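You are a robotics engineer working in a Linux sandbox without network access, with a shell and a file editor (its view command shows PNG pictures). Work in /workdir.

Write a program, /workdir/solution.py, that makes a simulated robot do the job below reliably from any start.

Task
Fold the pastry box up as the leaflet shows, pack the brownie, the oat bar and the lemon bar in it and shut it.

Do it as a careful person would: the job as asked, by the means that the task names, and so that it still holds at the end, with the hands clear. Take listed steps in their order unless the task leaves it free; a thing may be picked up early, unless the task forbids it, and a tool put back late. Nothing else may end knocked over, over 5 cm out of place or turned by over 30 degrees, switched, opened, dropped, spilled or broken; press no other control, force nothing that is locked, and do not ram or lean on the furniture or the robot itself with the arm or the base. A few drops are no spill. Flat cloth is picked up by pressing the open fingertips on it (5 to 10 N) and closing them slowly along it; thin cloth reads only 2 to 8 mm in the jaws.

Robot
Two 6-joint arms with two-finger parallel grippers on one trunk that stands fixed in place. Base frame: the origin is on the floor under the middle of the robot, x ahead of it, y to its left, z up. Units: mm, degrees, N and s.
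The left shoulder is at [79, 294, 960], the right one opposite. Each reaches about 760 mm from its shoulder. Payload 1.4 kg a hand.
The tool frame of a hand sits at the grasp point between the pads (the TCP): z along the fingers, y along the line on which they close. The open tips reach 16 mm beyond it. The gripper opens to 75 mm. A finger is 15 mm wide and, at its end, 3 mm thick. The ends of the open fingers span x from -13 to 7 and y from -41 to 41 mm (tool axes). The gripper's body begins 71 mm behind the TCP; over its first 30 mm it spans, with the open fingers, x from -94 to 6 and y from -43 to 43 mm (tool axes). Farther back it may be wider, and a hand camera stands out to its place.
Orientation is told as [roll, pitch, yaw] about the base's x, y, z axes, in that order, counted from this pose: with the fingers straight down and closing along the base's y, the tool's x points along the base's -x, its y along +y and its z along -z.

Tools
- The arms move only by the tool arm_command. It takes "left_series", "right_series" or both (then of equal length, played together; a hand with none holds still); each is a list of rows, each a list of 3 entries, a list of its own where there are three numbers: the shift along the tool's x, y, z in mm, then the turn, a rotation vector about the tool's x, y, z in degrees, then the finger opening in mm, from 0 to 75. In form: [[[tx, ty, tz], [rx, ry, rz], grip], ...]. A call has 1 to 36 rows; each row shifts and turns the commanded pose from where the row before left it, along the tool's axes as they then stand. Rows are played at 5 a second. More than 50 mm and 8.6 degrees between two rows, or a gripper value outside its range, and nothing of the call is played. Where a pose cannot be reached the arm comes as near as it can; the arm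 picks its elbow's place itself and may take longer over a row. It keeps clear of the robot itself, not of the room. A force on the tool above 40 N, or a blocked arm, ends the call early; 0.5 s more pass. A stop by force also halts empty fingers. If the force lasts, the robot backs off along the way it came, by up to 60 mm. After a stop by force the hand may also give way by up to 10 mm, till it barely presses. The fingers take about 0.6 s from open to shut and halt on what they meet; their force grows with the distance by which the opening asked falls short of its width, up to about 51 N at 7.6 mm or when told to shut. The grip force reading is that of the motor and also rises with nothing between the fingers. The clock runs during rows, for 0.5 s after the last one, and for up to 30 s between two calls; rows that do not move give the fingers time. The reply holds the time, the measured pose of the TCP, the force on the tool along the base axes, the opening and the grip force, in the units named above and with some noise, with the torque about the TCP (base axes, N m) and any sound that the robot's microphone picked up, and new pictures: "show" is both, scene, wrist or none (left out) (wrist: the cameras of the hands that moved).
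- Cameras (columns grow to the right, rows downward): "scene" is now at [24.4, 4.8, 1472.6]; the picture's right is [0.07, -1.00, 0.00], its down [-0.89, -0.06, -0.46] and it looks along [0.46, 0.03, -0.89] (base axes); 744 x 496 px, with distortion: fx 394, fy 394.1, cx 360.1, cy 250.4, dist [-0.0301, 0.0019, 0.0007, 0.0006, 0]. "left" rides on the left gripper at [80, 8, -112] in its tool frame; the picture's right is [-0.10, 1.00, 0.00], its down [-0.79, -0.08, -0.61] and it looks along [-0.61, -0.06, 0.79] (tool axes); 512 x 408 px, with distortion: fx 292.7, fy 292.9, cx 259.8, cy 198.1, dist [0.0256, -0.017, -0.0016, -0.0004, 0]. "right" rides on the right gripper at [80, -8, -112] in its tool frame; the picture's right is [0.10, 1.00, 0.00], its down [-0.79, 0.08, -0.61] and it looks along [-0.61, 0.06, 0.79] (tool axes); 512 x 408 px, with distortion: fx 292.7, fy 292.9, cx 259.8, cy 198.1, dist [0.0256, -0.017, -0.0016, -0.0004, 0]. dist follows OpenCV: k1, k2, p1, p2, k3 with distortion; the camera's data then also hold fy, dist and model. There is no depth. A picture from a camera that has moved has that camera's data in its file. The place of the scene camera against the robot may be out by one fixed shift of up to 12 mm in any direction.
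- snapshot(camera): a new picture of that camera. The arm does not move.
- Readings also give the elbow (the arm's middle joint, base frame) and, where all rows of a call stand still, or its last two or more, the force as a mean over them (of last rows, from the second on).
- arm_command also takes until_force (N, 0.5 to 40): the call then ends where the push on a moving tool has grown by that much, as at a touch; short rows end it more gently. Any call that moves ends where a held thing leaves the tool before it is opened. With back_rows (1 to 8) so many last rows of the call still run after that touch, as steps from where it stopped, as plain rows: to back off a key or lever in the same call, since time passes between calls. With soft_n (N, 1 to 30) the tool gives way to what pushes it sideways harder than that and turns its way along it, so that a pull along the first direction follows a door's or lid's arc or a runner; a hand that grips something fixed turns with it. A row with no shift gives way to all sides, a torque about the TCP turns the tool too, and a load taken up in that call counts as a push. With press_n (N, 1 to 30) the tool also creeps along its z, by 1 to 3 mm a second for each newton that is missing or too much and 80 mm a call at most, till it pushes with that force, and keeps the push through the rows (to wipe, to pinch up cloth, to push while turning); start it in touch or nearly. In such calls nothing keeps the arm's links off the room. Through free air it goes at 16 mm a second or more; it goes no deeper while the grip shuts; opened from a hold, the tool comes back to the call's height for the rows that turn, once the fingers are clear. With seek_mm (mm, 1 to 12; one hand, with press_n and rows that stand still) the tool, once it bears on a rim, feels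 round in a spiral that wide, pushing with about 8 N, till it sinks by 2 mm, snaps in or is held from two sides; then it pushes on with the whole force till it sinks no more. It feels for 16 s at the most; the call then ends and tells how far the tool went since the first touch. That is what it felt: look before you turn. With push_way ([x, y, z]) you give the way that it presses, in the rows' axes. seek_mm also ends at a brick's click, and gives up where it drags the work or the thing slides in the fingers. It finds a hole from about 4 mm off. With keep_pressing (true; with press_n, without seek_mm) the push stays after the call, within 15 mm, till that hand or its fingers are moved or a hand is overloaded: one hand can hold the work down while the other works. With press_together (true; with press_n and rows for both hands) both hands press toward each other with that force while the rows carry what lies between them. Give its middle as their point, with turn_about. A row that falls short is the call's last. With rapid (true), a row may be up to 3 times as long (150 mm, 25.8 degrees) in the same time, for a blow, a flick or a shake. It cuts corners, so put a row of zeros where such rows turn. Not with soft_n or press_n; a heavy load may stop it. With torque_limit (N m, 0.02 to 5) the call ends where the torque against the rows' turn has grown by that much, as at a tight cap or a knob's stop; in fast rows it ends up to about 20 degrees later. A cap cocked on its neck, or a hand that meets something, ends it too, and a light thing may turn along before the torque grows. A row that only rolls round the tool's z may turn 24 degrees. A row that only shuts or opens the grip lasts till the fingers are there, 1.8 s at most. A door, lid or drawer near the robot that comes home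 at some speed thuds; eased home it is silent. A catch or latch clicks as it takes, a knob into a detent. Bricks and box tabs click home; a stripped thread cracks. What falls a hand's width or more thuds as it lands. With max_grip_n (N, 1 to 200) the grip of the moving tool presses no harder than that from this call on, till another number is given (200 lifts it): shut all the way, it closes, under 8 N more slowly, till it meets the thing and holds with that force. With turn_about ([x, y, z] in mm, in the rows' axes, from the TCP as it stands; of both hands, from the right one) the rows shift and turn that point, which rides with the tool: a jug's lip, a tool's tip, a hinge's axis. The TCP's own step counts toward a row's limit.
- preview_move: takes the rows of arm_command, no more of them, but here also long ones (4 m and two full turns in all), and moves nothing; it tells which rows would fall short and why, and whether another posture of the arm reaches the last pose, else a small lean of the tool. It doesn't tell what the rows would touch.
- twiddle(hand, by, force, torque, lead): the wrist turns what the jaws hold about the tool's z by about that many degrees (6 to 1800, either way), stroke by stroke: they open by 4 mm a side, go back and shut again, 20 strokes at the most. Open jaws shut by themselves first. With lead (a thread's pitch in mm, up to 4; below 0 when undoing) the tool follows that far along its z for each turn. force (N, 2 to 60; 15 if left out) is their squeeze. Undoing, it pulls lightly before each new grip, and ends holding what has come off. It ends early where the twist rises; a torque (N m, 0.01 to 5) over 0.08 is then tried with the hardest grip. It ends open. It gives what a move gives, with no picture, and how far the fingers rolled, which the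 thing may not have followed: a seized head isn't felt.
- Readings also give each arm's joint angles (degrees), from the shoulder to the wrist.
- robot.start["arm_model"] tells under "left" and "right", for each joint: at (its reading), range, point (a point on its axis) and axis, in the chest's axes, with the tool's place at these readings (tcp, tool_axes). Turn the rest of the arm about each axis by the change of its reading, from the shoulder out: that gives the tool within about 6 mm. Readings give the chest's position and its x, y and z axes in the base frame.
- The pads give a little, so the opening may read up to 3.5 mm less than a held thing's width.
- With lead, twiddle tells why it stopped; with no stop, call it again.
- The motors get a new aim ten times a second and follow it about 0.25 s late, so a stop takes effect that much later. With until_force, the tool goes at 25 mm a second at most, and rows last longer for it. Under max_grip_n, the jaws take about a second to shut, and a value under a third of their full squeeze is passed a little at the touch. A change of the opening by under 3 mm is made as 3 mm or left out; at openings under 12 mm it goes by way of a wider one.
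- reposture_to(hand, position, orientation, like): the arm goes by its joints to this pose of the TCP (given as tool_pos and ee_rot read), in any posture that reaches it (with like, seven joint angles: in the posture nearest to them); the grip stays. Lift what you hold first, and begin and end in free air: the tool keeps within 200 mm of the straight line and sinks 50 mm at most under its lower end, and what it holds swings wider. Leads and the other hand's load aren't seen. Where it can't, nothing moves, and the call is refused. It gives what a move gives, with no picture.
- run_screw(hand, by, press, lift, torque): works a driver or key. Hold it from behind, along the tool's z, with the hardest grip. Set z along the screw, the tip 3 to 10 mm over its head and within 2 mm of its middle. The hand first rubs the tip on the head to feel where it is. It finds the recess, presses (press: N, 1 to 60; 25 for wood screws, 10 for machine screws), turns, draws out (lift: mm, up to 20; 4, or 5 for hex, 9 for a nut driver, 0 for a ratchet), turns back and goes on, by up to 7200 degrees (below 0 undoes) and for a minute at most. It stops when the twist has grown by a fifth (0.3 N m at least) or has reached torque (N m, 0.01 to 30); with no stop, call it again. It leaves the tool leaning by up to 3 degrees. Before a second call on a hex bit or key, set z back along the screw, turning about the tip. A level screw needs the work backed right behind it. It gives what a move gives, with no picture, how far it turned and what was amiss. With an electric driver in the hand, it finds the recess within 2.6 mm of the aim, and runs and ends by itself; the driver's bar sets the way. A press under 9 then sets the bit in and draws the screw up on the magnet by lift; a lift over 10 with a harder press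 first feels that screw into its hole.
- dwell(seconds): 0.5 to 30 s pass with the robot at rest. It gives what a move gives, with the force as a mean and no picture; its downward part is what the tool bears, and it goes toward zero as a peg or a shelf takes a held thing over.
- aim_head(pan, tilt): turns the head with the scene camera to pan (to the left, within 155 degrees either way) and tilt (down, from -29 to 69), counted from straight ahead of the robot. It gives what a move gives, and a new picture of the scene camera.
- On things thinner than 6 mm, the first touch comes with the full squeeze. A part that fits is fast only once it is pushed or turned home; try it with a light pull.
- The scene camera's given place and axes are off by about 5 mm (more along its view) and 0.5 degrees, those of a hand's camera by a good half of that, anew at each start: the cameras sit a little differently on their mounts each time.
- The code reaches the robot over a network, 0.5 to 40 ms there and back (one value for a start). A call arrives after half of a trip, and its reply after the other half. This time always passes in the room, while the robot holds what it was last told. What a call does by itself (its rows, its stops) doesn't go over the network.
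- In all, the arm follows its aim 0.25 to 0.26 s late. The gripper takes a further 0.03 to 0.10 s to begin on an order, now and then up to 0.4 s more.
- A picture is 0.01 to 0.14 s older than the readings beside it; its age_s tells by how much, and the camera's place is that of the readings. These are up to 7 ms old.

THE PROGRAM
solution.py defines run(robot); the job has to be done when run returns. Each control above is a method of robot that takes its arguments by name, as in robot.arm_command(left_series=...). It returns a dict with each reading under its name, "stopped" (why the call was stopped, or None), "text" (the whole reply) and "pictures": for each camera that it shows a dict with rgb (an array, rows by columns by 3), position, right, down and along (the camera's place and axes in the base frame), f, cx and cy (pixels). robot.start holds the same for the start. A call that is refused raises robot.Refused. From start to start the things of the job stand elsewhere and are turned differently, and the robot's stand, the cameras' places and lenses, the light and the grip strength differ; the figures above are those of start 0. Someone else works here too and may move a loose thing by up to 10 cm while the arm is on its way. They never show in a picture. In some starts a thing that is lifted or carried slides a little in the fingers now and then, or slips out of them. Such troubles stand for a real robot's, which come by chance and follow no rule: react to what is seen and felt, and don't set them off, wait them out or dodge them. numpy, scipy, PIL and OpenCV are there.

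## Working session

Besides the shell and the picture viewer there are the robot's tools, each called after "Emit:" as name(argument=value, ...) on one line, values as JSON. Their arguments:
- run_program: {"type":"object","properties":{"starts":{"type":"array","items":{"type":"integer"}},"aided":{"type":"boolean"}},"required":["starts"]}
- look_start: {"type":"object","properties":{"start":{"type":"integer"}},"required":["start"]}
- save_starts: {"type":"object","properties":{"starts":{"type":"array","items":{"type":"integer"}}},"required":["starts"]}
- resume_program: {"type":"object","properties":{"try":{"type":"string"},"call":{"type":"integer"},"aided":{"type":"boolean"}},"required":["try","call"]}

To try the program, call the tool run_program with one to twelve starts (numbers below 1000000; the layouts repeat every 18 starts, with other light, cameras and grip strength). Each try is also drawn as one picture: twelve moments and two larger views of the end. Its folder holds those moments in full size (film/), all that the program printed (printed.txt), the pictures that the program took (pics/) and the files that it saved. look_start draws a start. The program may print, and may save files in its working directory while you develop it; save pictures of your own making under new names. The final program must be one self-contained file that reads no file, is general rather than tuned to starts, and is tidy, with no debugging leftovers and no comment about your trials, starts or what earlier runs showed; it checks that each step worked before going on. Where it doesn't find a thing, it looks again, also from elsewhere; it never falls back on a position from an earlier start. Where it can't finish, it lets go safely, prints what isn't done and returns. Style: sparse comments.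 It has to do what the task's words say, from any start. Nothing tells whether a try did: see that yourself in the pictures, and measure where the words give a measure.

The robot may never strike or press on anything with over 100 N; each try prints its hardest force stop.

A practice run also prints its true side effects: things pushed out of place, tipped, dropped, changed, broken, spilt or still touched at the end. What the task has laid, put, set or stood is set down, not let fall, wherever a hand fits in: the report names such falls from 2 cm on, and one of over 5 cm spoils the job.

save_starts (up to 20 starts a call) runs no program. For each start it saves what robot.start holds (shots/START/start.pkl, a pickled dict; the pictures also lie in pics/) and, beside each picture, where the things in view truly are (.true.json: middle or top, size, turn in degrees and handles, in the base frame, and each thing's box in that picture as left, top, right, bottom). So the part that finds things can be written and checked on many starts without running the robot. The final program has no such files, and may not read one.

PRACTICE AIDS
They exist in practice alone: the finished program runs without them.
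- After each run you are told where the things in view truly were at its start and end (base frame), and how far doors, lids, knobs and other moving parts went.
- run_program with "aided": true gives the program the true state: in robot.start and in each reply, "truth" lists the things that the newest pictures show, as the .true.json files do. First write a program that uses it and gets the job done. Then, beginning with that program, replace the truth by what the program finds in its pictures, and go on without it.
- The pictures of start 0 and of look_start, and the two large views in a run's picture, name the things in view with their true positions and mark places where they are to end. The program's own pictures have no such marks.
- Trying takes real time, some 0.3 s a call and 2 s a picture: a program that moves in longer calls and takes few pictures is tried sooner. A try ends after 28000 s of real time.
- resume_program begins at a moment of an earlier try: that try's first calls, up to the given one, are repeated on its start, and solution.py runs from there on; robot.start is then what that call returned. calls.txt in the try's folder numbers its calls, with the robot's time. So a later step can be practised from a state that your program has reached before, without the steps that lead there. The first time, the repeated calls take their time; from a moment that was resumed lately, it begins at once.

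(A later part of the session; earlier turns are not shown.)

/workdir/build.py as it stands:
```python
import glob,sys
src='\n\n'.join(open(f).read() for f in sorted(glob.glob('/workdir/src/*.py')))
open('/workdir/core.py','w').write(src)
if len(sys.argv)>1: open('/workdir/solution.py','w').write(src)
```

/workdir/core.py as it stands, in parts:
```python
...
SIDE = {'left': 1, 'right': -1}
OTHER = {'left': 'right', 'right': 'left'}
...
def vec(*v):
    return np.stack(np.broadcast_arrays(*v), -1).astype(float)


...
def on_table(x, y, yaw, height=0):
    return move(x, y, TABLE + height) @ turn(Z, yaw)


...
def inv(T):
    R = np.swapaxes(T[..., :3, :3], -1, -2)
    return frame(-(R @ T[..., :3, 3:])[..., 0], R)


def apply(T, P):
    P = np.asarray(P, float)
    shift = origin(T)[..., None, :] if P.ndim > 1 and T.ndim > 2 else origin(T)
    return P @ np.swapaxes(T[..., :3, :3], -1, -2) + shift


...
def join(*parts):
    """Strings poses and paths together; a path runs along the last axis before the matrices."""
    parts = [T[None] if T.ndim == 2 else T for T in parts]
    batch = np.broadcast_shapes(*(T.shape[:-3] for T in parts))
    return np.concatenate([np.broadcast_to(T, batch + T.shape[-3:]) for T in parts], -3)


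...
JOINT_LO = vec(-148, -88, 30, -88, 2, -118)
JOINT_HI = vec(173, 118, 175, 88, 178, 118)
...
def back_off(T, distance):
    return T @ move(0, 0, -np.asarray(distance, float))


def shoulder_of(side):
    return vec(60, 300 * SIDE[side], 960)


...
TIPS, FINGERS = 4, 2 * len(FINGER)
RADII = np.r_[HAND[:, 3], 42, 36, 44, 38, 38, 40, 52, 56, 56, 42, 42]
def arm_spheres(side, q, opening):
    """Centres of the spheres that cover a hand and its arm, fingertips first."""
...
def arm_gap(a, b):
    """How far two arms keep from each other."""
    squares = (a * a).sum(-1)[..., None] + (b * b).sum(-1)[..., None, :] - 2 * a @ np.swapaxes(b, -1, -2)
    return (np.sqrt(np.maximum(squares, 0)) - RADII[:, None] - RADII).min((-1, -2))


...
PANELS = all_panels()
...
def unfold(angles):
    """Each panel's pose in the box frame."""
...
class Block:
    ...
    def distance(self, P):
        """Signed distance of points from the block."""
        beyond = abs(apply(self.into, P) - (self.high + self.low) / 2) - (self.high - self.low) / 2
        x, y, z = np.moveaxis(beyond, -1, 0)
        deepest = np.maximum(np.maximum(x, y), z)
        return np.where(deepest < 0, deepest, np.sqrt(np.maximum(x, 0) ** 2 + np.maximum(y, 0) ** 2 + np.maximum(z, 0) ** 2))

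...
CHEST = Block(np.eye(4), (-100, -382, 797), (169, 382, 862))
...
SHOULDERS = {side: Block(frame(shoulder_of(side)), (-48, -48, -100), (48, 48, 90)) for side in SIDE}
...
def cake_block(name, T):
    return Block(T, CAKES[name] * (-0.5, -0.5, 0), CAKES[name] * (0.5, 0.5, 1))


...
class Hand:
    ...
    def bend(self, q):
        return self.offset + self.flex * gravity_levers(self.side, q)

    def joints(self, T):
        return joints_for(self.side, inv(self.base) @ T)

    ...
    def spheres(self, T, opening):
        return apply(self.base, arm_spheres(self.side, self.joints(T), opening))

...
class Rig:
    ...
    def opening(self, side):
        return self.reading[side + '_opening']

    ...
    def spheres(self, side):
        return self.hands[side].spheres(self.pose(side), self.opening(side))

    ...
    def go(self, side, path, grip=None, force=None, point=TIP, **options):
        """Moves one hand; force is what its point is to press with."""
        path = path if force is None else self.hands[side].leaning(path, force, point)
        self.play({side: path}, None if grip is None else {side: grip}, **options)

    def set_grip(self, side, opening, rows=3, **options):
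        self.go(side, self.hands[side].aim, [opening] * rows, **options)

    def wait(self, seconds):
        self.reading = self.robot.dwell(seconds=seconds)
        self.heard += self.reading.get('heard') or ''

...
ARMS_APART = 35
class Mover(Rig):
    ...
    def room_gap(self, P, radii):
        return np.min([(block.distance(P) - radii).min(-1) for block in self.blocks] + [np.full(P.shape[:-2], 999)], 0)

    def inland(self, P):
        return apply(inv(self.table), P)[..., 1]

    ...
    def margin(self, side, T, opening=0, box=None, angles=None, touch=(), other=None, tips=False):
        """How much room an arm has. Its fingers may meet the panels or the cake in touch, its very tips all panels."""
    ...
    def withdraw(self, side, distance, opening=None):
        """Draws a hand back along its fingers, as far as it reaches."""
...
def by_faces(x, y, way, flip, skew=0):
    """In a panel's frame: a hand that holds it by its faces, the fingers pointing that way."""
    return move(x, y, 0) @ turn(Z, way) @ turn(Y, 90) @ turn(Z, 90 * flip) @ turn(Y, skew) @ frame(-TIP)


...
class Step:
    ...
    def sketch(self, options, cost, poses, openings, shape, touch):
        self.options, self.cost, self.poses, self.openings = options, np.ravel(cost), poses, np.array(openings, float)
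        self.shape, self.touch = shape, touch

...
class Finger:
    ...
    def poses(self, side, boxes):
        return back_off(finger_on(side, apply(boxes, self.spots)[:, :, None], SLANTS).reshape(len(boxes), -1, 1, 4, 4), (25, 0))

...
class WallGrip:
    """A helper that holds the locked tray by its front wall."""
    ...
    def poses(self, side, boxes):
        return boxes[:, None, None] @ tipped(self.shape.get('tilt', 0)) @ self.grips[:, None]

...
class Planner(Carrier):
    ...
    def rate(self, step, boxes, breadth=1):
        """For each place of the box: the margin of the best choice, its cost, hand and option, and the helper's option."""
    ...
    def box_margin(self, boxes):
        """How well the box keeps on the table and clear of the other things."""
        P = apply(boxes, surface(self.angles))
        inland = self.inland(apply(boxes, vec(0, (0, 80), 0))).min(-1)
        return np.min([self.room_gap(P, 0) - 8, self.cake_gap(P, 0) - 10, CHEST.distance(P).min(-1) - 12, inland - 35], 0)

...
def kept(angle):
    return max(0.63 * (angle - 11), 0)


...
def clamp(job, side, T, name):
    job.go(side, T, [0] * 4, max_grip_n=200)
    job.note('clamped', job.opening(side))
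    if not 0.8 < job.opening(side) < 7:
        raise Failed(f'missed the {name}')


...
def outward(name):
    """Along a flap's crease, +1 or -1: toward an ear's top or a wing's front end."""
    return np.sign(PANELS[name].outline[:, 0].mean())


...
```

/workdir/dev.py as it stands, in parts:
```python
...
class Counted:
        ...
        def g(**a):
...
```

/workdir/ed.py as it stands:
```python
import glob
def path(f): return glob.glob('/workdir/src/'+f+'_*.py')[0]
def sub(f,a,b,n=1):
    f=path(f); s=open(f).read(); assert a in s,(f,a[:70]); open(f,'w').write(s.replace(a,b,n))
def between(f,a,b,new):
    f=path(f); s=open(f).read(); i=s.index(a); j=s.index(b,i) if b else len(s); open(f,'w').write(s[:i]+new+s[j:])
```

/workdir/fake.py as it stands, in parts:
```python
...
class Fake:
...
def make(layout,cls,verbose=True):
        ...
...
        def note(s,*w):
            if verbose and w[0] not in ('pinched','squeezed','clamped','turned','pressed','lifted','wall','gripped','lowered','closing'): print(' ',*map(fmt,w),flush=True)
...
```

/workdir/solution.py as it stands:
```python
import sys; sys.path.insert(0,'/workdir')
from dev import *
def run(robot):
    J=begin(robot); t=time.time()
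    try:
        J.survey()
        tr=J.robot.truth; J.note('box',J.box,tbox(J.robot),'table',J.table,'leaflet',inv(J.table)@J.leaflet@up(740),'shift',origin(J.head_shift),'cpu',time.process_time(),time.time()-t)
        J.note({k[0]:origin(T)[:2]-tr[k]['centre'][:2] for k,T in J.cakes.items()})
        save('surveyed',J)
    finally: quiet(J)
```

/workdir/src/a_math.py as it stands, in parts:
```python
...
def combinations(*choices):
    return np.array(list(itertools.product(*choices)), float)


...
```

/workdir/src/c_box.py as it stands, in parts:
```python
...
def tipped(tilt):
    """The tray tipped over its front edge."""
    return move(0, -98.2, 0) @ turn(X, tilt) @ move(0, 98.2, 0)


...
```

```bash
            step.helper.leave(self, other)
        self.observe(loose, views)
''')
sub('i','SLANTS =','FRONT = turn(Z, 180)\nSLANTS =')
sub('a',"import copy\n","import contextlib\nimport copy\nimport functools\n")
sub('f','''        self.go(side, way[:max(reached, 1)], opening)
''','''        self.go(side, way[:max(reached, 1)], opening)
        self.busy.discard(side)
''')
sub('c','def hinge(',"""def locked(angles):
    return angles.get('top', 0) == 90


def hinge(""")
# tray steps
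sub('j',"        self.after = {**angles, name: 65}\n","        self.after = {**angles, name: 33}\n")
sub('j',"hinge(angles, name), {**angles, name: 90}","hinge(angles, name), {**angles, name: 84}")
sub('j',"    spots = lattice((0, -50, 50), (30, -20, 70, -65, 125, -125, 185, 240), CARD)\n","")
sub('j',"        options = combinations((1, -1), (0, 12, -12, 24, -24), (142","        self.helper = Finger(angles, (0, -50, 50), (30, -20, 70, -65, 125, -125, 185, 240))\n        options = combinations((1, -1), (0, 12, -12, 24, -24), (142")
between('j','FRONT = turn',None,'''FRONT_PANELS = ('front', 'top', 'inner', *EARS[:2])


class Lift(Step):
    """Takes the propped inner wall by its faces and raises the front wall with it."""
    name = 'front wall'

    def __init__(self, angles):
        self.helper, self.after = Finger(angles, (0, -45, 45), (50, 70, 25, 0)), {**angles, 'front': 41, 'top': 0, 'inner': 32}
        options = combinations((0, 20, -20), (1, -1), (0, 14, -14, 28, -28))
        along, flip, skew = options.T[..., None]
        poses = join(back_off(squeeze_pose(hinge({}, 'inner'), along, flip, vec(60, 60)), (35, 0)),
                     back_off(self.pose(along, flip, skew, vec(0, 90, 45)), (0, 0, 35)))
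        shape = {**angles, 'front': vec(0, 0, 0, 90, 45), 'top': vec(0, 0, 45, 0, 10), 'inner': vec(35, 35, 45, 0, 35)}
        self.sketch(options, abs(along) / 10 + abs(skew) / 4, poses, (60, 60, 3, 3, 40), shape, FRONT_PANELS)

    def pose(self, along, flip, skew, angle, r=35):
        return unfold({'front': angle, 'top': (90 - angle) / 2, 'inner': (90 - angle) / 2})['inner'] @ by_faces(along, r, -90, flip, skew)

    def do(self, job, side, along, flip, skew):
        def pose(angle):
            return job.box @ self.pose(along, flip, skew, angle)

        squeeze_up(job, side, 'inner', along, flip)
        job.go(side, job.box @ self.pose(along, flip, skew * vec(0, 0, 0.2, 0.5, 0.8, 1), 0, vec(3, 8, 15, 22, 29, 35)), 6)
        clamp(job, side, pose(0), 'inner wall')
        angles = np.linspace(0, 90, 21)
        pull = 2.5 * vec(0, sind(angles), cosd(angles)) * np.minimum(angles / 20, 1)[:, None]
        job.go(side, pose(angles), force=pull @ job.box[:3, :3].T)
        job.wait(6)
        job.note('lifted', job.opening(side))
        job.go(side, pose(np.linspace(90, 45, 9)))
        job.angles = self.after
        job.set_grip(side, 40)
        job.withdraw(side, 35)
        return {'front': 8}


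class Lock(Step):
    """Turns the inner wall over the ears with open jaws and presses its tabs home with the palm."""
    name, bearing = 'inner wall', vec(0, -93, 0)
    PALM = vec(-94, 0, -64)
    # The inner fingertip's distance from the base's middle and its height, then lean, opening, share of the skew and rows.
    SWEEP = np.array([(190, 78, 0, 45, 0, 0), (100, 88, 0, 45, 0, 11), (80, 86, -12, 58, 0, 5), (66, 78, -25, 58, 0, 5),
                      (60, 66, -25, 48, 0, 5), (58, 56, -18, 43, 0, 5), (57, 49, -12.4, 42, 0, 5), (60, 38, -9, 38.5, 0.23, 7),
                      (66, 30, -3.6, 32, 0.64, 7), (72, 26, 0, 26, 1, 7)])

    def __init__(self, angles):
        self.helper = Finger(angles, (0, -45, 45), (50, 70, 25, 125))
        self.after = {**angles, **dict.fromkeys(FRONT_PANELS + SIDES + EARS, 90)}
        options = combinations((45, 60, 72), (1, -1), (22, 18))
        along, flip, skew = options.T[..., None]
        shape = {**angles, 'front': vec(41, 41, 90, 90), 'top': vec(0, 0, 20, 80), 'inner': vec(32, 32, 60, 95)}
        self.sketch(options, (along - 45) / 8 + (22 - skew), self.pose(along, flip, skew, *self.SWEEP[[0, 0, 3, 9], :5].T),
                    (45, 45, 58, 26), shape, FRONT_PANELS)

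    def pose(self, along, flip, skew, y, z, lean, opening, share):
        return FRONT @ jaws(vec(along * flip, y, z - 2.1 * (22 - skew) * share), lean, opening, flip, skew * share)

    def do(self, job, side, along, flip, skew):
        keys = through(self.SWEEP[:, :5], self.SWEEP[1:, 5].astype(int))
        path = job.box @ self.pose(along, flip, skew, *keys)
        job.fly(side, path[0], 45)
        job.make_sure()
        job.busy.add(side)
        job.go(side, path, keys[3], ramp(job.box[:3, :3] @ vec(0, 1.5, -2), 12, len(path) - 12))
        job.angles.update(front=51, top=31, inner=70)
        job.heard = ''

        def press(*keys):
            force, opening = through(keys, 8)
            width = np.maximum(opening, 9.5)
            job.go(side, job.box @ self.pose(along, flip, skew, 98.3 - width, 24, 0, width, 1), opening, -force[:, None] * Z, self.PALM)
            job.note('pressed', keys[-1], job.opening(side), job.heard)

        press((0, 26), (14, 26), (20, 26), (26, 26))
        job.wait(5)
        press((26, 26), (20, 18), (20, 12), (20, 6))
        press((20, 6), (24, 14), (30, 14))
        for _ in range(3):
            press((30, 14), (30, 6), (30, 14))
            if job.heard.count('click') >= 2:
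                break
        press((30, 14), (0, 14), (0, 24))
        if job.heard.count('click') >= 2:
            job.angles = self.after
        job.go(side, up(vec(5, 15, 30, 45)) @ job.hands[side].aim)
        job.busy.discard(side)
        return {} if locked(job.angles) else {'front': 15}
''')
E
cat > src/k_lid.py <<'E'
# ---------------------------------------------------------------- the lid

WINGS = ('near wing', 'far wing')
LID_PANELS = ('lid', 'flap', *WINGS)
PUSHERS = combinations((0, 40, -40), (1, -1), (0, 12, -12, 24, -24, 36, -36))


def pusher(option, shape, lean, r, off=0):
    """Shut fingers against the lid's outside, r from its hinge, coming from behind."""
    along, flip, skew = option
    return jaws(origin(unfold(shape)['lid'] @ move(along, r, -CARD / 2 - off)), -lean, 0, flip, skew)


def lid_angle(angles):
    return angles.get('back', 0) + angles.get('lid', 0)


class Raise(Step):
    """Tips the tray so that a finger gets under the lid, and stands the back wall and the lid up."""
    name = 'back wall'
    # Tilt, then the back wall and the lid as the finger would have them, its lean, and rows.
    KEYS = np.array([(45, -22, -14, 68, 0), (45, -8, -4, 68, 5), (20, 22, 6, 67, 12), (0, 52, 13, 65, 10), (0, 90, 24, 55, 14)])

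    def __init__(self, angles):
        self.after, self.r = {**angles, 'back': 34, 'lid': 7}, 152 if angles.get('flap', 0) > 25 else 200
        tilt, back, lid, lean = np.vstack([self.KEYS[[0, 0, 2, 3, 4], :4], (0, 15, 2, 68)]).T
        poses = back_off(pusher(PUSHERS.T[..., None], {'tilt': tilt, 'back': back, 'lid': lid}, lean, self.r), (80, 0, 0, 0, 0, 10))
        shape = {**angles, 'tilt': tilt * (0, 1, 1, 1, 1, 1), 'back': np.r_[angles.get('back', 0) - vec(0, 8), back[2:5], 34],
                 'lid': np.r_[angles.get('lid', 0) - vec(0, 4), lid[2:5], 7]}
        self.helper = WallGrip(shape)
        self.sketch(PUSHERS, abs(PUSHERS[:, 0]) / 20 + abs(PUSHERS[:, 2]) / 6, poses, [0] * 6, shape, LID_PANELS)

    def do(self, job, side, *option):
        other = OTHER[side]
        grip = inv(job.box) @ job.hands[other].aim

        def pose(tilt, back, lid, lean):
            return job.box @ pusher(option, {'tilt': tilt, 'back': back, 'lid': lid}, lean, self.r)

        keys = through(self.KEYS[:, :4], self.KEYS[1:, 4])
        job.fly(side, back_off(pose(*self.KEYS[0, :4]), 80), 0)
        job.go(other, job.box @ tipped(np.linspace(0, 45, 18)) @ grip)
        job.busy.add(side)
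        job.go(side, back_off(pose(*self.KEYS[0, :4]), np.linspace(80, 0, 6)))
        job.play({side: pose(*keys), other: job.box @ tipped(keys[0]) @ grip})
        job.wait(8)
        job.go(side, pose(*through([self.KEYS[-1, :4], self.KEYS[-2, :4], (0, 15, 2, 68)], 9)))
        job.angles = self.after
        job.withdraw(side, 10)
        return {'back': 12, 'lid': 3}


class Wing(Step):
    """Takes a wing of the raised lid by its faces, from the lid's end, and turns it in."""

    def __init__(self, angles, name):
        self.name, self.before, self.start = name, dict(angles), angles.get(name, 0)
        self.helper, self.after = WallGrip(self.before), {**angles, name: 84}
        options = combinations((1, -1), (0, 12, -12, 24, -24), (150, 138))
        flip, skew, top = options.T[..., None]
        turned = self.start + (top - self.start) * (0, 0, 0.5, 1)
        self.sketch(options, abs(skew) / 4 + (150 - top), back_off(self.pose(flip, skew, turned), (55, 0, 0, 0)), (60, 60, 3, 3),
                    {**angles, name: turned, 'flap': angles.get('flap', 0) - vec(0, 0, 0, 35)}, [name])

    def pose(self, flip, skew, angle):
        s = outward(self.name)
        return unfold({**self.before, self.name: angle})[self.name] @ by_faces(144 * s, 32, 90 + 90 * s, flip, skew)

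    def do(self, job, side, flip, skew, top):
        angles = np.linspace(self.start, top, int((top - self.start) / 5) + 2)
        path = job.box @ self.pose(flip, skew, angles)
        job.approach(side, path[0], 60, 55)
        clamp(job, side, path[0], self.name)
        job.go(side, path)
        job.wait(8)
        job.note('turned', job.opening(side))
        job.angles[self.name] = max(kept(top) - 3, self.start)
        job.go(side, path[angles > kept(top) - 6][::-1])
        job.set_grip(side, 30)
        job.withdraw(side, 55)
        return {self.name: 6, 'back': 4}


class Flap(Step):
    """Takes the flap by its faces and bends it over, letting the lid down as far as the arm needs."""
    name, TOP = 'flap', 152

    def __init__(self, angles):
        self.before, self.start = dict(angles), angles.get('flap', 0)
        self.helper, self.after = WallGrip(self.before), {**angles, 'flap': 88, 'back': 4, 'lid': 3}
        options = combinations((0, 30, -30), (1, -1), (0, 12, -12, 24, -24), (0, 0.3, 0.6))
        along, flip, skew, share = options.T[..., None]
        turned = vec(self.start, self.start, max(self.start, 60), self.TOP, 88)
        shape = self.folds(turned, share)
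        self.sketch(options, abs(along) / 20 + abs(skew) / 4 + 4 * share, back_off(self.pose(along, flip, skew, shape), (60, 0, 0, 0, 50)),
                    (60, 60, 3, 3, 30), shape, ['flap'])

    def folds(self, angle, share):
        left = 1 - (1 - share) * np.minimum((angle - self.start) / 60, 1)
        return {**self.before, 'flap': angle, 'back': left * self.before['back'], 'lid': left * self.before['lid']}

    def pose(self, along, flip, skew, shape):
        return unfold(shape)['flap'] @ by_faces(along, 15, -90, flip, skew)

    def do(self, job, side, along, flip, skew, share):
        angles = np.linspace(self.start, self.TOP, 40)
        path = job.box @ self.pose(along, flip, skew, self.folds(angles, share))
        job.approach(side, path[0], 60, 60)
        clamp(job, side, path[0], 'flap')
        job.go(side, path, force=-Z * np.maximum(angles[:, None] - 70, 0) / 20)
        job.wait(8)
        job.note('turned', job.opening(side))
        job.go(side, path[angles > 85][::-1])
        job.angles = {**self.after, 'back': 5 + share * self.before['back']}
        job.set_grip(side, 30)
        job.withdraw(side, 50)
        return {'back': 8, 'flap': 6}


class Tucker:
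    """A helper that holds the front wall down with a fingertip, and then pushes the flap in behind it."""
    opening, touch = 0, ('flap', 'front', 'top', 'inner')
    options = combinations((0, 30, -30), (1, -1), (0, 15, -15, 30, -30))
    cost = abs(options[:, 0]) / 15 + abs(options[:, 2]) / 6

    def __init__(self, shape):
        self.shape, self.option = shape, None

    @staticmethod
    def on_wall(option):
        along, flip, skew = option
        return FRONT @ jaws(vec(along, 92.5, 57), -32, 0, flip, skew)

    @staticmethod
    def on_flap(option, lid, flap):
        along, flip, skew = option
        P = origin(unfold({'back': 90, 'lid': lid, 'flap': flap})['flap'] @ move(-along, 28, -CARD))
        return FRONT @ jaws(apply(FRONT, P), -45, 0, flip, skew)

    def poses(self, side, boxes):
        option = self.options.T[..., None]
        return boxes[:, None, None] @ join(back_off(self.on_wall(option), (25, 0, 0)), back_off(self.on_flap(option, vec(65, 78, 78), vec(89, 105, 105)), (0, 0, 50)))

    def take(self, job, side, option):
        self.option = self.options[option]
        T = job.box @ self.on_wall(self.option)
        job.approach(side, T, 0, 25)
        job.go(side, T, force=ramp(-6 * Z, 4, 1))


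class Close(Step):
    """Pushes the lid over from behind while the helper tucks the flap in, and presses it down."""
    name, bearing = 'lid', vec(0, -30, 0)

    def __init__(self, angles):
        back, lid = angles['back'], angles['lid']
        self.after = {**angles, 'back': 90, 'lid': 90, 'flap': 90}
        # The back wall, the lid, and the finger's lean, distance from the hinge and distance off the lid.
        self.keys = np.array([(back, lid, 66, 150, 18), (max(back, 60), max(lid, 15), 66, 150, 0), (90, max(lid, 30), 55, 140, 0),
                              (90, 55, 48, 130, 0), (90, 65, 45, 130, 0), (90, 78, 45, 130, 0), (90, 90, 35, 130, 0)])
        keys = self.keys[[0, 0, 2, 4, 5, 6]].T
        shape = {**angles, 'back': keys[0], 'lid': keys[1]}
        self.helper = Tucker(shape)
        self.sketch(PUSHERS, abs(PUSHERS[:, 0]) / 15 + abs(PUSHERS[:, 2]) / 6, back_off(self.pose(PUSHERS.T[..., None], *keys), (38, 0, 0, 0, 0, 0)),
                    [0] * 6, shape, LID_PANELS)

    def pose(self, option, back, lid, lean, r, off=0):
        return pusher(option, {'back': back, 'lid': lid}, lean, r, off)

    def do(self, job, side, *option):
        other, tucker = OTHER[side], self.helper

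        def pose(*keys):
            return job.box @ self.pose(option, *keys)

        def tucking(lid, flap):
            return job.box @ tucker.on_flap(tucker.option, lid, flap)

        job.approach(side, pose(*self.keys[0]), 0, 38, check=False)
        job.go(side, pose(*through(self.keys[:4], 10)))
        wall, flap = tucker.on_wall(tucker.option), job.angles['flap']
        job.go(other, join(job.box @ move(0, vec(0, 0, -15), vec(0, 3, 8)) @ wall, tucking(55, flap - 29), tucking(55, flap - 29)))
        lid, flap = through([(55, flap - 29), (64, flap - 19), (65, flap), (70, 105), (78, 105)], (6, 5, 7, 8))
        job.play({side: pose(90, lid, np.interp(lid, (55, 64), (48, 45)), 130), other: tucking(lid, flap)})
        job.go(other, back_off(tucking(78, 105), (4, 8)))
        job.withdraw(other, 45)
        for keys in np.array_split(through(self.keys[5:], 14), 3, axis=1):
            job.go(side, pose(*keys))
            lag = (origin(job.pose(side)) - origin(job.hands[side].aim))[2]
            job.note('closing', keys[1, -1], lag)
            if lag > 6:
                break
        else:
            job.go(side, pose(*self.keys[-1]), force=ramp(-10 * Z, 4))
            job.wait(3)
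            job.angles = self.after
        job.go(side, up(np.arange(0, 60, 4)) @ job.hands[side].true(read_pose(job.reading, side)))
        job.withdraw(side, 20)
        return {'lid': 8, 'back': 4}


def remaining(angles, shift=0):
    """The leaflet's steps that are still to be done; shift changes the order among like ones."""
    steps = []

    def due(name, least):
        return angles.get(name, 0) < least

    def add(kind, *name):
        nonlocal angles
        if kind in (Wing, Flap, Close) and lid_angle(angles) < 30:
            add(Raise)
        steps.append(kind(angles, *name))
        angles = steps[-1].after

    def rolled(names):
        return names[shift % len(names):] + names[:shift % len(names)]

    if not locked(angles):
        for name in rolled(SIDES):
            if due(name, 25):
                add(Pinch, name)
            if due(name, 72):
                add(Fold, name)
        if due('inner', 25) and due('front', 20):
            add(Pinch, 'inner')
        for name in rolled(EARS):
            if due(name, 65):
                add(Ear, name)
        if due('front', 20):
            add(Lift)
        add(Lock)
    for name in rolled(WINGS):
        if due(name, 70):
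            add(Wing, name)
    if due('flap', 70):
        add(Flap)
    if due('lid', 84) or due('back', 80):
        add(Close)
    return steps
E
cat > src/l_run.py <<'E'
# ---------------------------------------------------------------- the job

class Job(Planner):
    def advance(self):
        """Does the next thing; tells whether there was any."""
        steps = remaining(self.angles)
        if not steps:
            return False
        step = next((s for s in (remaining(self.angles, shift)[0] for shift in range(4)) if self.can(s)), None)
        if step is None:
            self.place_for(steps)
        elif isinstance(step, Close) and self.cakes:
            self.pack(max(self.cakes, key=lambda name: CAKES[name][0]))
        else:
            self.perform(step)
        return True
E
cat > t2.py <<'E'
from fake import *
for lay in map(int,sys.argv[1:]):
    J=make(lay,Job); t=time.time(); print('layout',lay,fmt(J.box))
    try:
        for _ in range(45):
            if not J.advance(): print('DONE'); break
    except Failed as e: print('FAILED',e)
    print('time',round(time.time()-t),'calls',J.robot.n,'rows',J.robot.rows)
E
python3 - <<'E'
s=open('fake.py').read()
s=s.replace("s.r[k+'_opening']=max(g,2.5)","s.r[k+'_opening']=max(g,s.held.get(k,2.5))").replace("s.n=0; s.rows=0;","s.n=0; s.rows=0; s.held={};")
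s=s.replace("        def look(s,c): return None\n","""        def look(s,c): return None
        def look_closely(s,side,name): s.robot.held={side:CAKES[name][1]}
        def release(s,*a): s.robot.held={}; cls.release(s,*a)
        def approach(s,side,T,opening,*a,**k): s.robot.held[side]=9 if a==(45,) and opening==30 else 2.5; cls.approach(s,side,T,opening,*a,**k)
""").replace("'turned','pressed')","'turned','pressed','lifted','wall','gripped','lowered','closing')")
open('fake.py','w').write(s)
E
python3 build.py; cat > t3.py <<'E'
from fake import *
J=make(int(sys.argv[1]),Job)
J.cakes={}
if len(sys.argv)>2: J.box=on_table(*map(float,sys.argv[2:5]))
print(J.box_margin(J.box[None]))
for st in remaining({})[int(sys.argv[5]) if len(sys.argv)>5 else 0:]:
    t=time.time(); m,c,side,o,h=J.rate(st,J.box[None],3); print(type(st).__name__,st.name,m,side,st.options[o],round(time.time()-t,2))
    if m<8:
        P=apply(J.box,st.swept); print('    chest',CHEST.distance(P).min().round(),'room',J.room_gap(P,0).round())
        for side in SIDE:
            M=J.margin(side,J.box@st.poses,st.openings,J.box,st.shape,st.touch); i=np.argsort(-M.min(1))[:2]; print('    ',side,st.options[i].tolist(),M[i].round().tolist())
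            if st.helper and M.min(1).max()>-20:
                H=st.helper; T=H.poses(OTHER[side],J.box[None])[0]; M=J.margin(OTHER[side],T,H.opening,J.box,H.shape,H.touch); j=np.argmax(M.min(1)); S=J.hands[OTHER[side]].spheres(T[j],H.opening); B=J.hands[side].spheres(J.box@st.poses[i[0]],st.openings)
                print('       helper',j,M[j].round().tolist(),'gap',[round(arm_gap(S[min(k,len(S)-1)],B[k])) for k in range(len(B))])
E
python3 t3.py 15 380 -55 6
```

```text
[59.5]
Pinch far side [25.] ['right'] [[30. -1. 58.]] 0.03
Fold far side [25.] ['right'] [[60. -1.  0.]] 0.04
Pinch near side [-35.2] ['right'] [[-60.  -1.  48.]] 0.02
    chest 67.0 room 193.0
     left [[30.0, 1.0, 40.0], [60.0, 1.0, 40.0]] [[31.0, -45.0, 20.0, 0.0], [25.0, -49.0, 17.0, 18.0]]
     right [[-60.0, -1.0, 40.0], [-60.0, -1.0, 48.0]] [[32.0, -35.0, 30.0, 32.0], [32.0, -35.0, 31.0, 4.0]]
Fold near side [-47.6] ['left'] [[-30.   1. -36.]] 0.04
    chest 68.0 room 193.0
     left [[-30.0, 1.0, -36.0], [0.0, 1.0, -36.0]] [[53.0, -38.0, 23.0, 120.0, 8.0, -48.0], [47.0, -41.0, 19.0, 114.0, 8.0, -57.0]]
     right [[-30.0, 1.0, 24.0], [-60.0, 1.0, 24.0]] [[-16.0, -38.0, -6.0, 45.0, 32.0, -86.0], [2.0, -35.0, 10.0, 67.0, 43.0, -87.0]]
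Pinch inner [22.2] ['right'] [[20.  1. 58.]] 0.02
Ear far front ear [25.] ['right'] [[  1.   0. 142.   0.]] 0.13
Ear near front ear [25.] ['right'] [[  1.   0. 142.   0.]] 0.13
Ear far back ear [23.9] ['left'] [[ -1.   0. 142.   0.]] 0.13
Ear near back ear [25.] ['left'] [[ 1.  0. 70.  0.]] 0.23
Lift front wall [25.] ['right'] [[0. 1. 0.]] 0.08
Lock inner wall [25.] ['right'] [[45.  1. 22.]] 0.07
Raise back wall [-4.1] ['left'] [[ 40.  -1. -36.]] 0.04
    chest 52.0 room 171.0
     left [[40.0, -1.0, -36.0], [0.0, -1.0, -24.0]] [[-3.0, 72.0, 78.0, 77.0, 138.0, -4.0], [-24.0, 54.0, 66.0, 91.0, 152.0, -21.0]]
       helper 10 [129.0, 124.0, 129.0, 129.0, 129.0, 129.0] gap [385, 429, 373, 250, 57, 400]
     right [[-40.0, 1.0, 36.0], [0.0, 1.0, 36.0]] [[-591.0, -460.0, -414.0, -304.0, -88.0, -613.0], [-609.0, -485.0, -439.0, -328.0, -87.0, -637.0]]
Wing near wing [-106.1] ['left'] [[ -1. -12. 138.]] 0.02
    chest 52.0 room 171.0
     left [[-1.0, -12.0, 138.0], [-1.0, -24.0, 138.0]] [[-86.0, -54.0, -32.0, -106.0], [-112.0, -40.0, -35.0, -104.0]]
     right [[1.0, 24.0, 138.0], [1.0, 12.0, 138.0]] [[-411.0, -324.0, -245.0, -431.0], [-478.0, -379.0, -294.0, -464.0]]
Wing far wing [-99.4] ['left'] [[ -1.   0. 138.]] 0.03
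    chest 98.0 room 171.0
     left [[-1.0, 0.0, 138.0], [-1.0, 12.0, 150.0]] [[43.0, 87.0, 76.0, -99.0], [-137.0, 1.0, 81.0, -96.0]]
     right [[-1.0, -24.0, 138.0], [-1.0, -24.0, 150.0]] [[-746.0, -673.0, -755.0, -757.0], [-746.0, -673.0, -757.0, -753.0]]
Flap flap [-3.4] ['left'] [[-30.  -1.   0.   0.]] 0.04
    chest 87.0 room 193.0
     left [[-30.0, -1.0, 0.0, 0.0], [0.0, -1.0, -24.0, 0.0]] [[32.0, 85.0, 47.0, -3.0, 140.0], [38.0, 88.0, 14.0, -6.0, 16.0]]
       helper 2 [149.0] gap [356, 314, 398, 131, 326]
     right [[-30.0, 1.0, 24.0, 0.6], [-30.0, 1.0, 24.0, 0.0]] [[-565.0, -467.0, -204.0, -67.0, -20.0], [-565.0, -467.0, -428.0, -64.0, -192.0]]
Raise back wall [25.] ['left'] [[ 40.  -1. -24.]] 0.06
Close lid [25.] ['left'] [[40. -1.  0.]] 0.07
```

```bash
cd /workdir && cat > why.py <<'E'
from core import *
def why(J,side,T,opening,box,angles,touch=(),other=None):
    """explains the margin of single poses"""
    h=J.hands[side]; q=h.joints(T); S=h.spheres(T,opening); B=arm_spheres(side,q-h.bend(q),opening); out={}
    sl=np.minimum(q-JOINT_LO,JOINT_HI-q); out['q%d=%.0f'%(sl.argmin(),q[sl.argmin()])]=3*(sl.min()-2)
    def put(n,d,k=1,c=0,first=0): out['%s#%d'%(n,d.argmin()+first)]=k*(d.min()-c)
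    for n,b in zip(('wall','counter','behind','leaflet'),J.blocks): put(n,b.distance(S)-RADII,1,8)
    for n,t in J.cakes.items():
        if n not in touch: put(n,cake_block(n,t).distance(S)-RADII,2,2)
    put('table',S[FINGERS:,2]-RADII[FINGERS:]-743,3,0,FINGERS)
    if (S[:2,2]<749).any(): out['edge']=J.inland(S[:2]).min()-6
    put('chest',CHEST.distance(B[:-3])-RADII[:-3],2,11); put('shoulder',SHOULDERS[side].distance(B[:-3])-RADII[:-3],2,15)
    for n,p in unfold(angles).items():
        if (apply(p,PANELS[n].outline)[:,2]>8).any():
            f=FINGERS if n in touch else TIPS; put(n,Block(box@p,PANELS[n].low,PANELS[n].high).distance(S[f:-4])-RADII[f:-4],3,0,f)
    if other is not None: out['other']=arm_gap(S,other)-ARMS_APART
    return ' '.join('%s:%.0f'%kv for kv in sorted(out.items(),key=lambda kv:kv[1])[:3] if kv[1]<20)
def why_step(J,st,side,i):
    size=st.poses.shape[:2]
    return [why(J,side,J.box@st.poses[i,k],st.openings[k],J.box,{n:np.broadcast_to(a,size)[i,k] for n,a in st.shape.items()},st.touch) for k in range(size[1])]
E
cat > t3.py <<'E'
from fake import *
from why import *
J=make(int(sys.argv[1]),Job)
J.cakes={}
J.box=on_table(*map(float,sys.argv[2:5]))
print(J.box_margin(J.box[None]))
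steps=remaining({})
for st in [steps[int(k)] for k in sys.argv[5:]] or steps:
    t=time.time(); m,c,side,o,h=J.rate(st,J.box[None],3); print(type(st).__name__,st.name,m,side,st.options[o])
    if m<8:
        P=apply(J.box,st.swept); print('    chest',CHEST.distance(P).min().round(),'room',J.room_gap(P,0).round())
        for side in SIDE:
            M=J.margin(side,J.box@st.poses,st.openings,J.box,st.shape,st.touch)
            for i in np.argsort(-M.min(1))[:3]:
                if M[i].min()>-130: print('    ',side,st.options[i],why_step(J,st,side,i))
            i=np.argmax(M.min(1))
            if st.helper and M.min(1).max()>-10:
                H=st.helper; T=H.poses(OTHER[side],J.box[None])[0]; M=J.margin(OTHER[side],T,H.opening,J.box,H.shape,H.touch); j=np.argmax(M.min(1)); S=J.hands[OTHER[side]].spheres(T[j],H.opening); B=J.hands[side].spheres(J.box@st.poses[i],st.openings)
                print('       helper',j,M[j].round().tolist(),'gap',[round(arm_gap(S[min(k,len(S)-1)],B[k])) for k in range(len(B))])
E
python3 t3.py 15 380 -55 6 11 12 13 14
```

```text
[59.5]
Raise back wall [-4.1] ['left'] [[ 40.  -1. -36.]]
    chest 52.0 room 171.0
     left [ 40.  -1. -36.] ['counter#36:-3', '', '', '', '', 'counter#36:-4']
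     left [  0.  -1. -24.] ['counter#36:-24', '', '', '', '', 'counter#36:-21 chest#35:-7']
     left [ 40.  -1. -24.] ['counter#36:-27', '', '', '', '', 'counter#36:-23']
       helper 10 [129.0, 124.0, 129.0, 129.0, 129.0, 129.0] gap [385, 429, 373, 250, 57, 400]
Wing near wing [-106.1] ['left'] [[ -1. -12. 138.]]
    chest 52.0 room 171.0
     left [ -1. -12. 138.] ['shoulder#35:-86', 'shoulder#35:-54', 'flap#13:-32 lid#13:0', 'q5=131:-46 flap#13:-30 lid#7:-6']
     left [ -1. -24. 138.] ['shoulder#35:-112', 'shoulder#35:-40 q2=168:14', 'flap#19:-35', 'q5=131:-44 flap#13:-8 lid#7:8']
     left [ -1.   0. 138.] ['shoulder#35:-14', 'shoulder#35:-5 flap#27:15', 'flap#17:-33 lid#13:-11', 'q5=134:-54 flap#17:-30 lid#7:-17']
Wing far wing [-99.4] ['left'] [[ -1.   0. 138.]]
    chest 98.0 room 171.0
     left [ -1.   0. 138.] ['', '', '', 'q5=-129:-39']
Flap flap [-3.4] ['left'] [[-30.  -1.   0.   0.]]
    chest 87.0 room 193.0
     left [-30.  -1.   0.   0.] ['', '', '', 'far back ear#36:-3 table#36:12 far wing#36:15', '']
     left [  0.  -1. -24.   0.] ['', '', 'chest#35:14', 'far back ear#36:-6 near wing#33:15 near back ear#36:20', 'chest#35:16']
     left [-30.  -1. -12.   0.] ['', '', 'chest#35:-6', 'far back ear#36:-11', '']
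       helper 2 [149.0] gap [356, 314, 398, 131, 326]
```

```bash
cd /workdir && python3 - <<'E'
from ed import *
between('k','class Wing(Step)','class Flap','''class Wing(Step):
    """Takes a wing of the raised lid by its faces, from the lid's end, and turns it in."""

    def __init__(self, angles, name):
        self.name, self.before, self.start = name, dict(angles), angles.get(name, 0)
        self.after = {**angles, name: 84}
        self.helper = WallGrip({**angles, 'tilt': vec(0, 24)})
        options = combinations((0, 12, 24), (0, 12, -12, 24), (150, 140))
        tilt, skew, top = options.T[..., None]
        turned = self.start + (top - self.start) * (0, 0, 0.5, 1)
        self.sketch(options, tilt / 6 + abs(skew) / 4 + (150 - top), back_off(self.pose(tilt, skew, turned), (55, 0, 0, 0)), (60, 60, 3, 3),
                    {**angles, name: turned, 'tilt': tilt, 'flap': angles.get('flap', 0) - vec(0, 0, 0, 35)}, [name, 'lid', 'flap'])

    def pose(self, tilt, skew, angle):
        s = outward(self.name)
        return unfold({**self.before, 'tilt': tilt, self.name: angle})[self.name] @ by_faces(144 * s, 32, 90 + 90 * s, -s, skew)

    def do(self, job, side, tilt, skew, top):
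        other = OTHER[side]
        angles = np.linspace(self.start, top, int((top - self.start) / 5) + 2)
        path = job.box @ self.pose(tilt, skew, angles)
        tipping = job.box @ tipped(np.linspace(0, tilt, 10)) @ inv(job.box) @ job.hands[other].aim
        job.go(other, tipping)
        job.angles['tilt'] = tilt
        job.approach(side, path[0], 60, 55, check=False)
        clamp(job, side, path[0], self.name)
        job.go(side, path)
        job.wait(8)
        job.note('turned', job.opening(side))
        job.angles[self.name] = max(kept(top) - 3, self.start)
        job.go(side, path[angles > kept(top) - 6][::-1])
        job.set_grip(side, 30)
        job.withdraw(side, 55)
        job.go(other, tipping[::-1])
        del job.angles['tilt']
        return {self.name: 6, 'back': 4}


''')
E
python3 build.py; cat > t5.py <<'E'
from fake import *
first,last=map(int,sys.argv[1].split('-'))
for lay in map(int,sys.argv[2:]):
    J=make(lay,Job); J.cakes={}; rng=np.random.default_rng(1); X0=rng.uniform((280,-220,-35),(560,240,85),(6000,3)); print('layout',lay); steps=remaining({})
    J.angles=steps[first-1].after if first else {}
    B=on_table(*X0.T); ok=J.box_margin(B)>0; x,B=X0[ok][:500],B[ok][:500]; M=[]
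    for st in steps[first:last+1]:
        t=time.time(); r=[J.rate(st,B[i:i+50]) for i in range(0,len(B),50)]; m,c,side,o,h=(np.concatenate(a) for a in zip(*r)); M.append(m); g=m>8
        print('  %-5s %-15s %3d'%(type(st).__name__,st.name,g.sum()),g.any() and (np.percentile(x[g],[5,50,95],axis=0).T.round().astype(int).tolist()),g.any() and np.median(st.options[o[g]],0),m.max().round(),round(time.time()-t,1))
    m=np.array(M).min(0); print('   all',(m>8).sum(),m.max().round(),x[m.argmax()].round())
E
python3 - <<'E'
from fake import *
for n in WINGS:
    s=outward(n); st=Wing({'back':0,'lid':0},n); print(n,s,st.pose(0,0,0)[:3].round(1))
E
python3 t5.py 11-16 15 5 2
```

```text
near wing 1.0 [[  -1.     0.    -0.  -117.3]
 [   0.    -0.    -1.   311.9]
 [  -0.    -1.     0.     1.5]]
far wing -1.0 [[  1.    0.    0.  117.3]
 [  0.    0.   -1.  311.9]
 [ -0.    1.    0.    1.5]]
layout 15
  Raise back wall        73 [[346, 448, 542], [-207, -136, -55], [-22, 9, 27]] [  0.  -1. -12.] 25.0 4.2
  Wing  near wing        10 [[310, 372, 410], [-96, -59, -8], [-22, -15, -4]] [  0. -12. 140.] 18.0 1.8
  Wing  far wing          0 False False -59.0 1.2
  Flap  flap             35 [[313, 386, 477], [-196, -104, -39], [-29, -15, -1]] [-30.  -1. -24.   0.] 18.0 8.7
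  Raise back wall       114 [[321, 443, 538], [-200, -120, -17], [-20, 8, 32]] [ 0. -1.  0.] 25.0 5.0
  Close lid             158 [[313, 426, 532], [-198, -100, 14], [-25, 9, 36]] [  0.  -1. -12.] 25.0 5.8
   all 0 -105.0 [432. 237.  76.]
layout 5
  Raise back wall         8 [[384, 413, 458], [-136, -123, -48], [-4, 2, 14]] [  0.  -1. -36.] 25.0 4.2
  Wing  near wing         3 [[309, 309, 338], [-65, -39, -34], [-20, -19, -12]] [  0. -12. 150.] 18.0 1.8
  Wing  far wing          0 False False -33.0 1.3
  Flap  flap             12 [[322, 377, 455], [-160, -61, -19], [-19, -7, 0]] [-15.  -1. -24.   0.] 18.0 10.2
  Raise back wall        20 [[350, 398, 468], [-136, -61, -7], [-6, 2, 18]] [  0.  -1. -36.] 25.0 5.7
  Close lid              71 [[321, 405, 472], [-123, -11, 129], [-6, 11, 42]] [  0.  -1. -12.] 25.0 7.2
   all 0 -104.0 [327. 229.  34.]
layout 2
  Raise back wall         0 False False 2.0 3.8
  Wing  near wing        13 [[316, 374, 408], [-20, 1, 47], [-11, -5, -4]] [  0. -12. 150.] 18.0 1.7
  Wing  far wing          0 False False -33.0 1.2
  Flap  flap             28 [[321, 380, 444], [-24, 5, 44], [-14, -4, 8]] [-15.  -1. -24.   0.] 18.0 9.1
  Raise back wall         1 [[396, 396, 396], [28, 28, 28], [4, 4, 4]] [  0.  -1. -36.] 12.0 4.1
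  Close lid              26 [[312, 370, 408], [-15, 29, 122], [-10, 4, 22]] [  0.  -1. -24.] 23.0 5.8
   all 0 -98.0 [345.  30.  35.]
```

```bash
cd /workdir && python3 - <<'E'
from ed import *
sub('k',"90 + 90 * s, -s, skew)","90 + 90 * s, s, skew)")
E
python3 build.py; python3 t5.py 12-13 15 5 2;  python3 t3.py 15 420 -55 20 12 13; python3 t3.py 2 390 30 8 11 12 13; python3 t3.py 5 400 0 15 11
```

```text
layout 15
  Wing  near wing        91 [[406, 472, 543], [-201, -102, 94], [10, 31, 46]] [ 12.   0. 150.] 25.0 1.6
  Wing  far wing         93 [[408, 474, 545], [-202, -114, 77], [10, 31, 49]] [  0.   0. 150.] 25.0 1.3
   all 87 25.0 [512. -32.  31.]
layout 5
  Wing  near wing        80 [[405, 468, 531], [-138, -2, 139], [10, 31, 46]] [ 12.   0. 150.] 25.0 1.8
  Wing  far wing         71 [[412, 472, 532], [-141, -8, 123], [11, 31, 47]] [ 12.   0. 150.] 25.0 1.5
   all 71 25.0 [497.  23.  38.]
layout 2
  Wing  near wing         9 [[398, 450, 464], [12, 151, 185], [17, 38, 43]] [ 24.  12. 150.] 17.0 1.5
  Wing  far wing          3 [[428, 450, 467], [80, 151, 157], [29, 41, 44]] [ 24. -12. 140.] 15.0 1.2
   all 3 12.0 [450. 151.  41.]
[46.6]
Wing near wing [25.] ['left'] [[ 24.   0. 150.]]
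Wing far wing [25.] ['left'] [[  0.  12. 150.]]
[-13.6]
Raise back wall [-1.7] ['left'] [[  0.  -1. -36.]]
    chest 54.0 room 51.0
     left [  0.  -1. -36.] ['', '', '', '', '', 'chest#35:-2 leaflet#36:4']
     left [ 40.  -1. -36.] ['', '', '', '', '', 'leaflet#36:-11 behind#36:-2']
     left [-40.  -1. -36.] ['q3=85:4', '', '', '', '', 'chest#35:-16']
       helper 14 [56.0, 1.0, 63.0, 56.0, 56.0, 56.0] gap [368, 425, 366, 240, 46, 399]
Wing near wing [-99.4] ['left'] [[ 24.  24. 150.]]
    chest 54.0 room 64.0
     left [ 24.  24. 140.] ['shoulder#21:-16 q5=-117:-3', 'q5=-121:-15', '', 'q3=98:-37']
     left [ 24.  24. 150.] ['shoulder#21:-16 q5=-117:-3', 'q5=-121:-15', 'q3=81:16', 'q3=99:-39']
     left [  0.   0. 150.] ['q5=125:-28 shoulder#27:11', 'q5=138:-65 chest#19:-21 shoulder#31:7', 'q5=-117:-4', '']
Wing far wing [-97.9] ['left'] [[ 24. -12. 140.]]
    chest 100.0 room 64.0
     left [ 24. -12. 140.] ['q3=84:6', '', '', 'q5=-129:-38']
     left [ 12.   0. 140.] ['q3=96:-29', '', '', 'q5=-134:-54']
[23.2]
Raise back wall [-16.1] ['left'] [[  0.  -1. -12.]]
    chest 37.0 room 97.0
     left [  0.  -1. -12.] ['q3=88:-7', '', '', '', '', 'behind#36:-16 chest#35:3']
     left [-40.  -1. -12.] ['q3=91:-15', 'shoulder#35:16', '', '', '', 'chest#35:-19']
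     left [ 40.  -1. -24.] ['', '', '', '', '', 'behind#36:-24 chest#35:-9']
```

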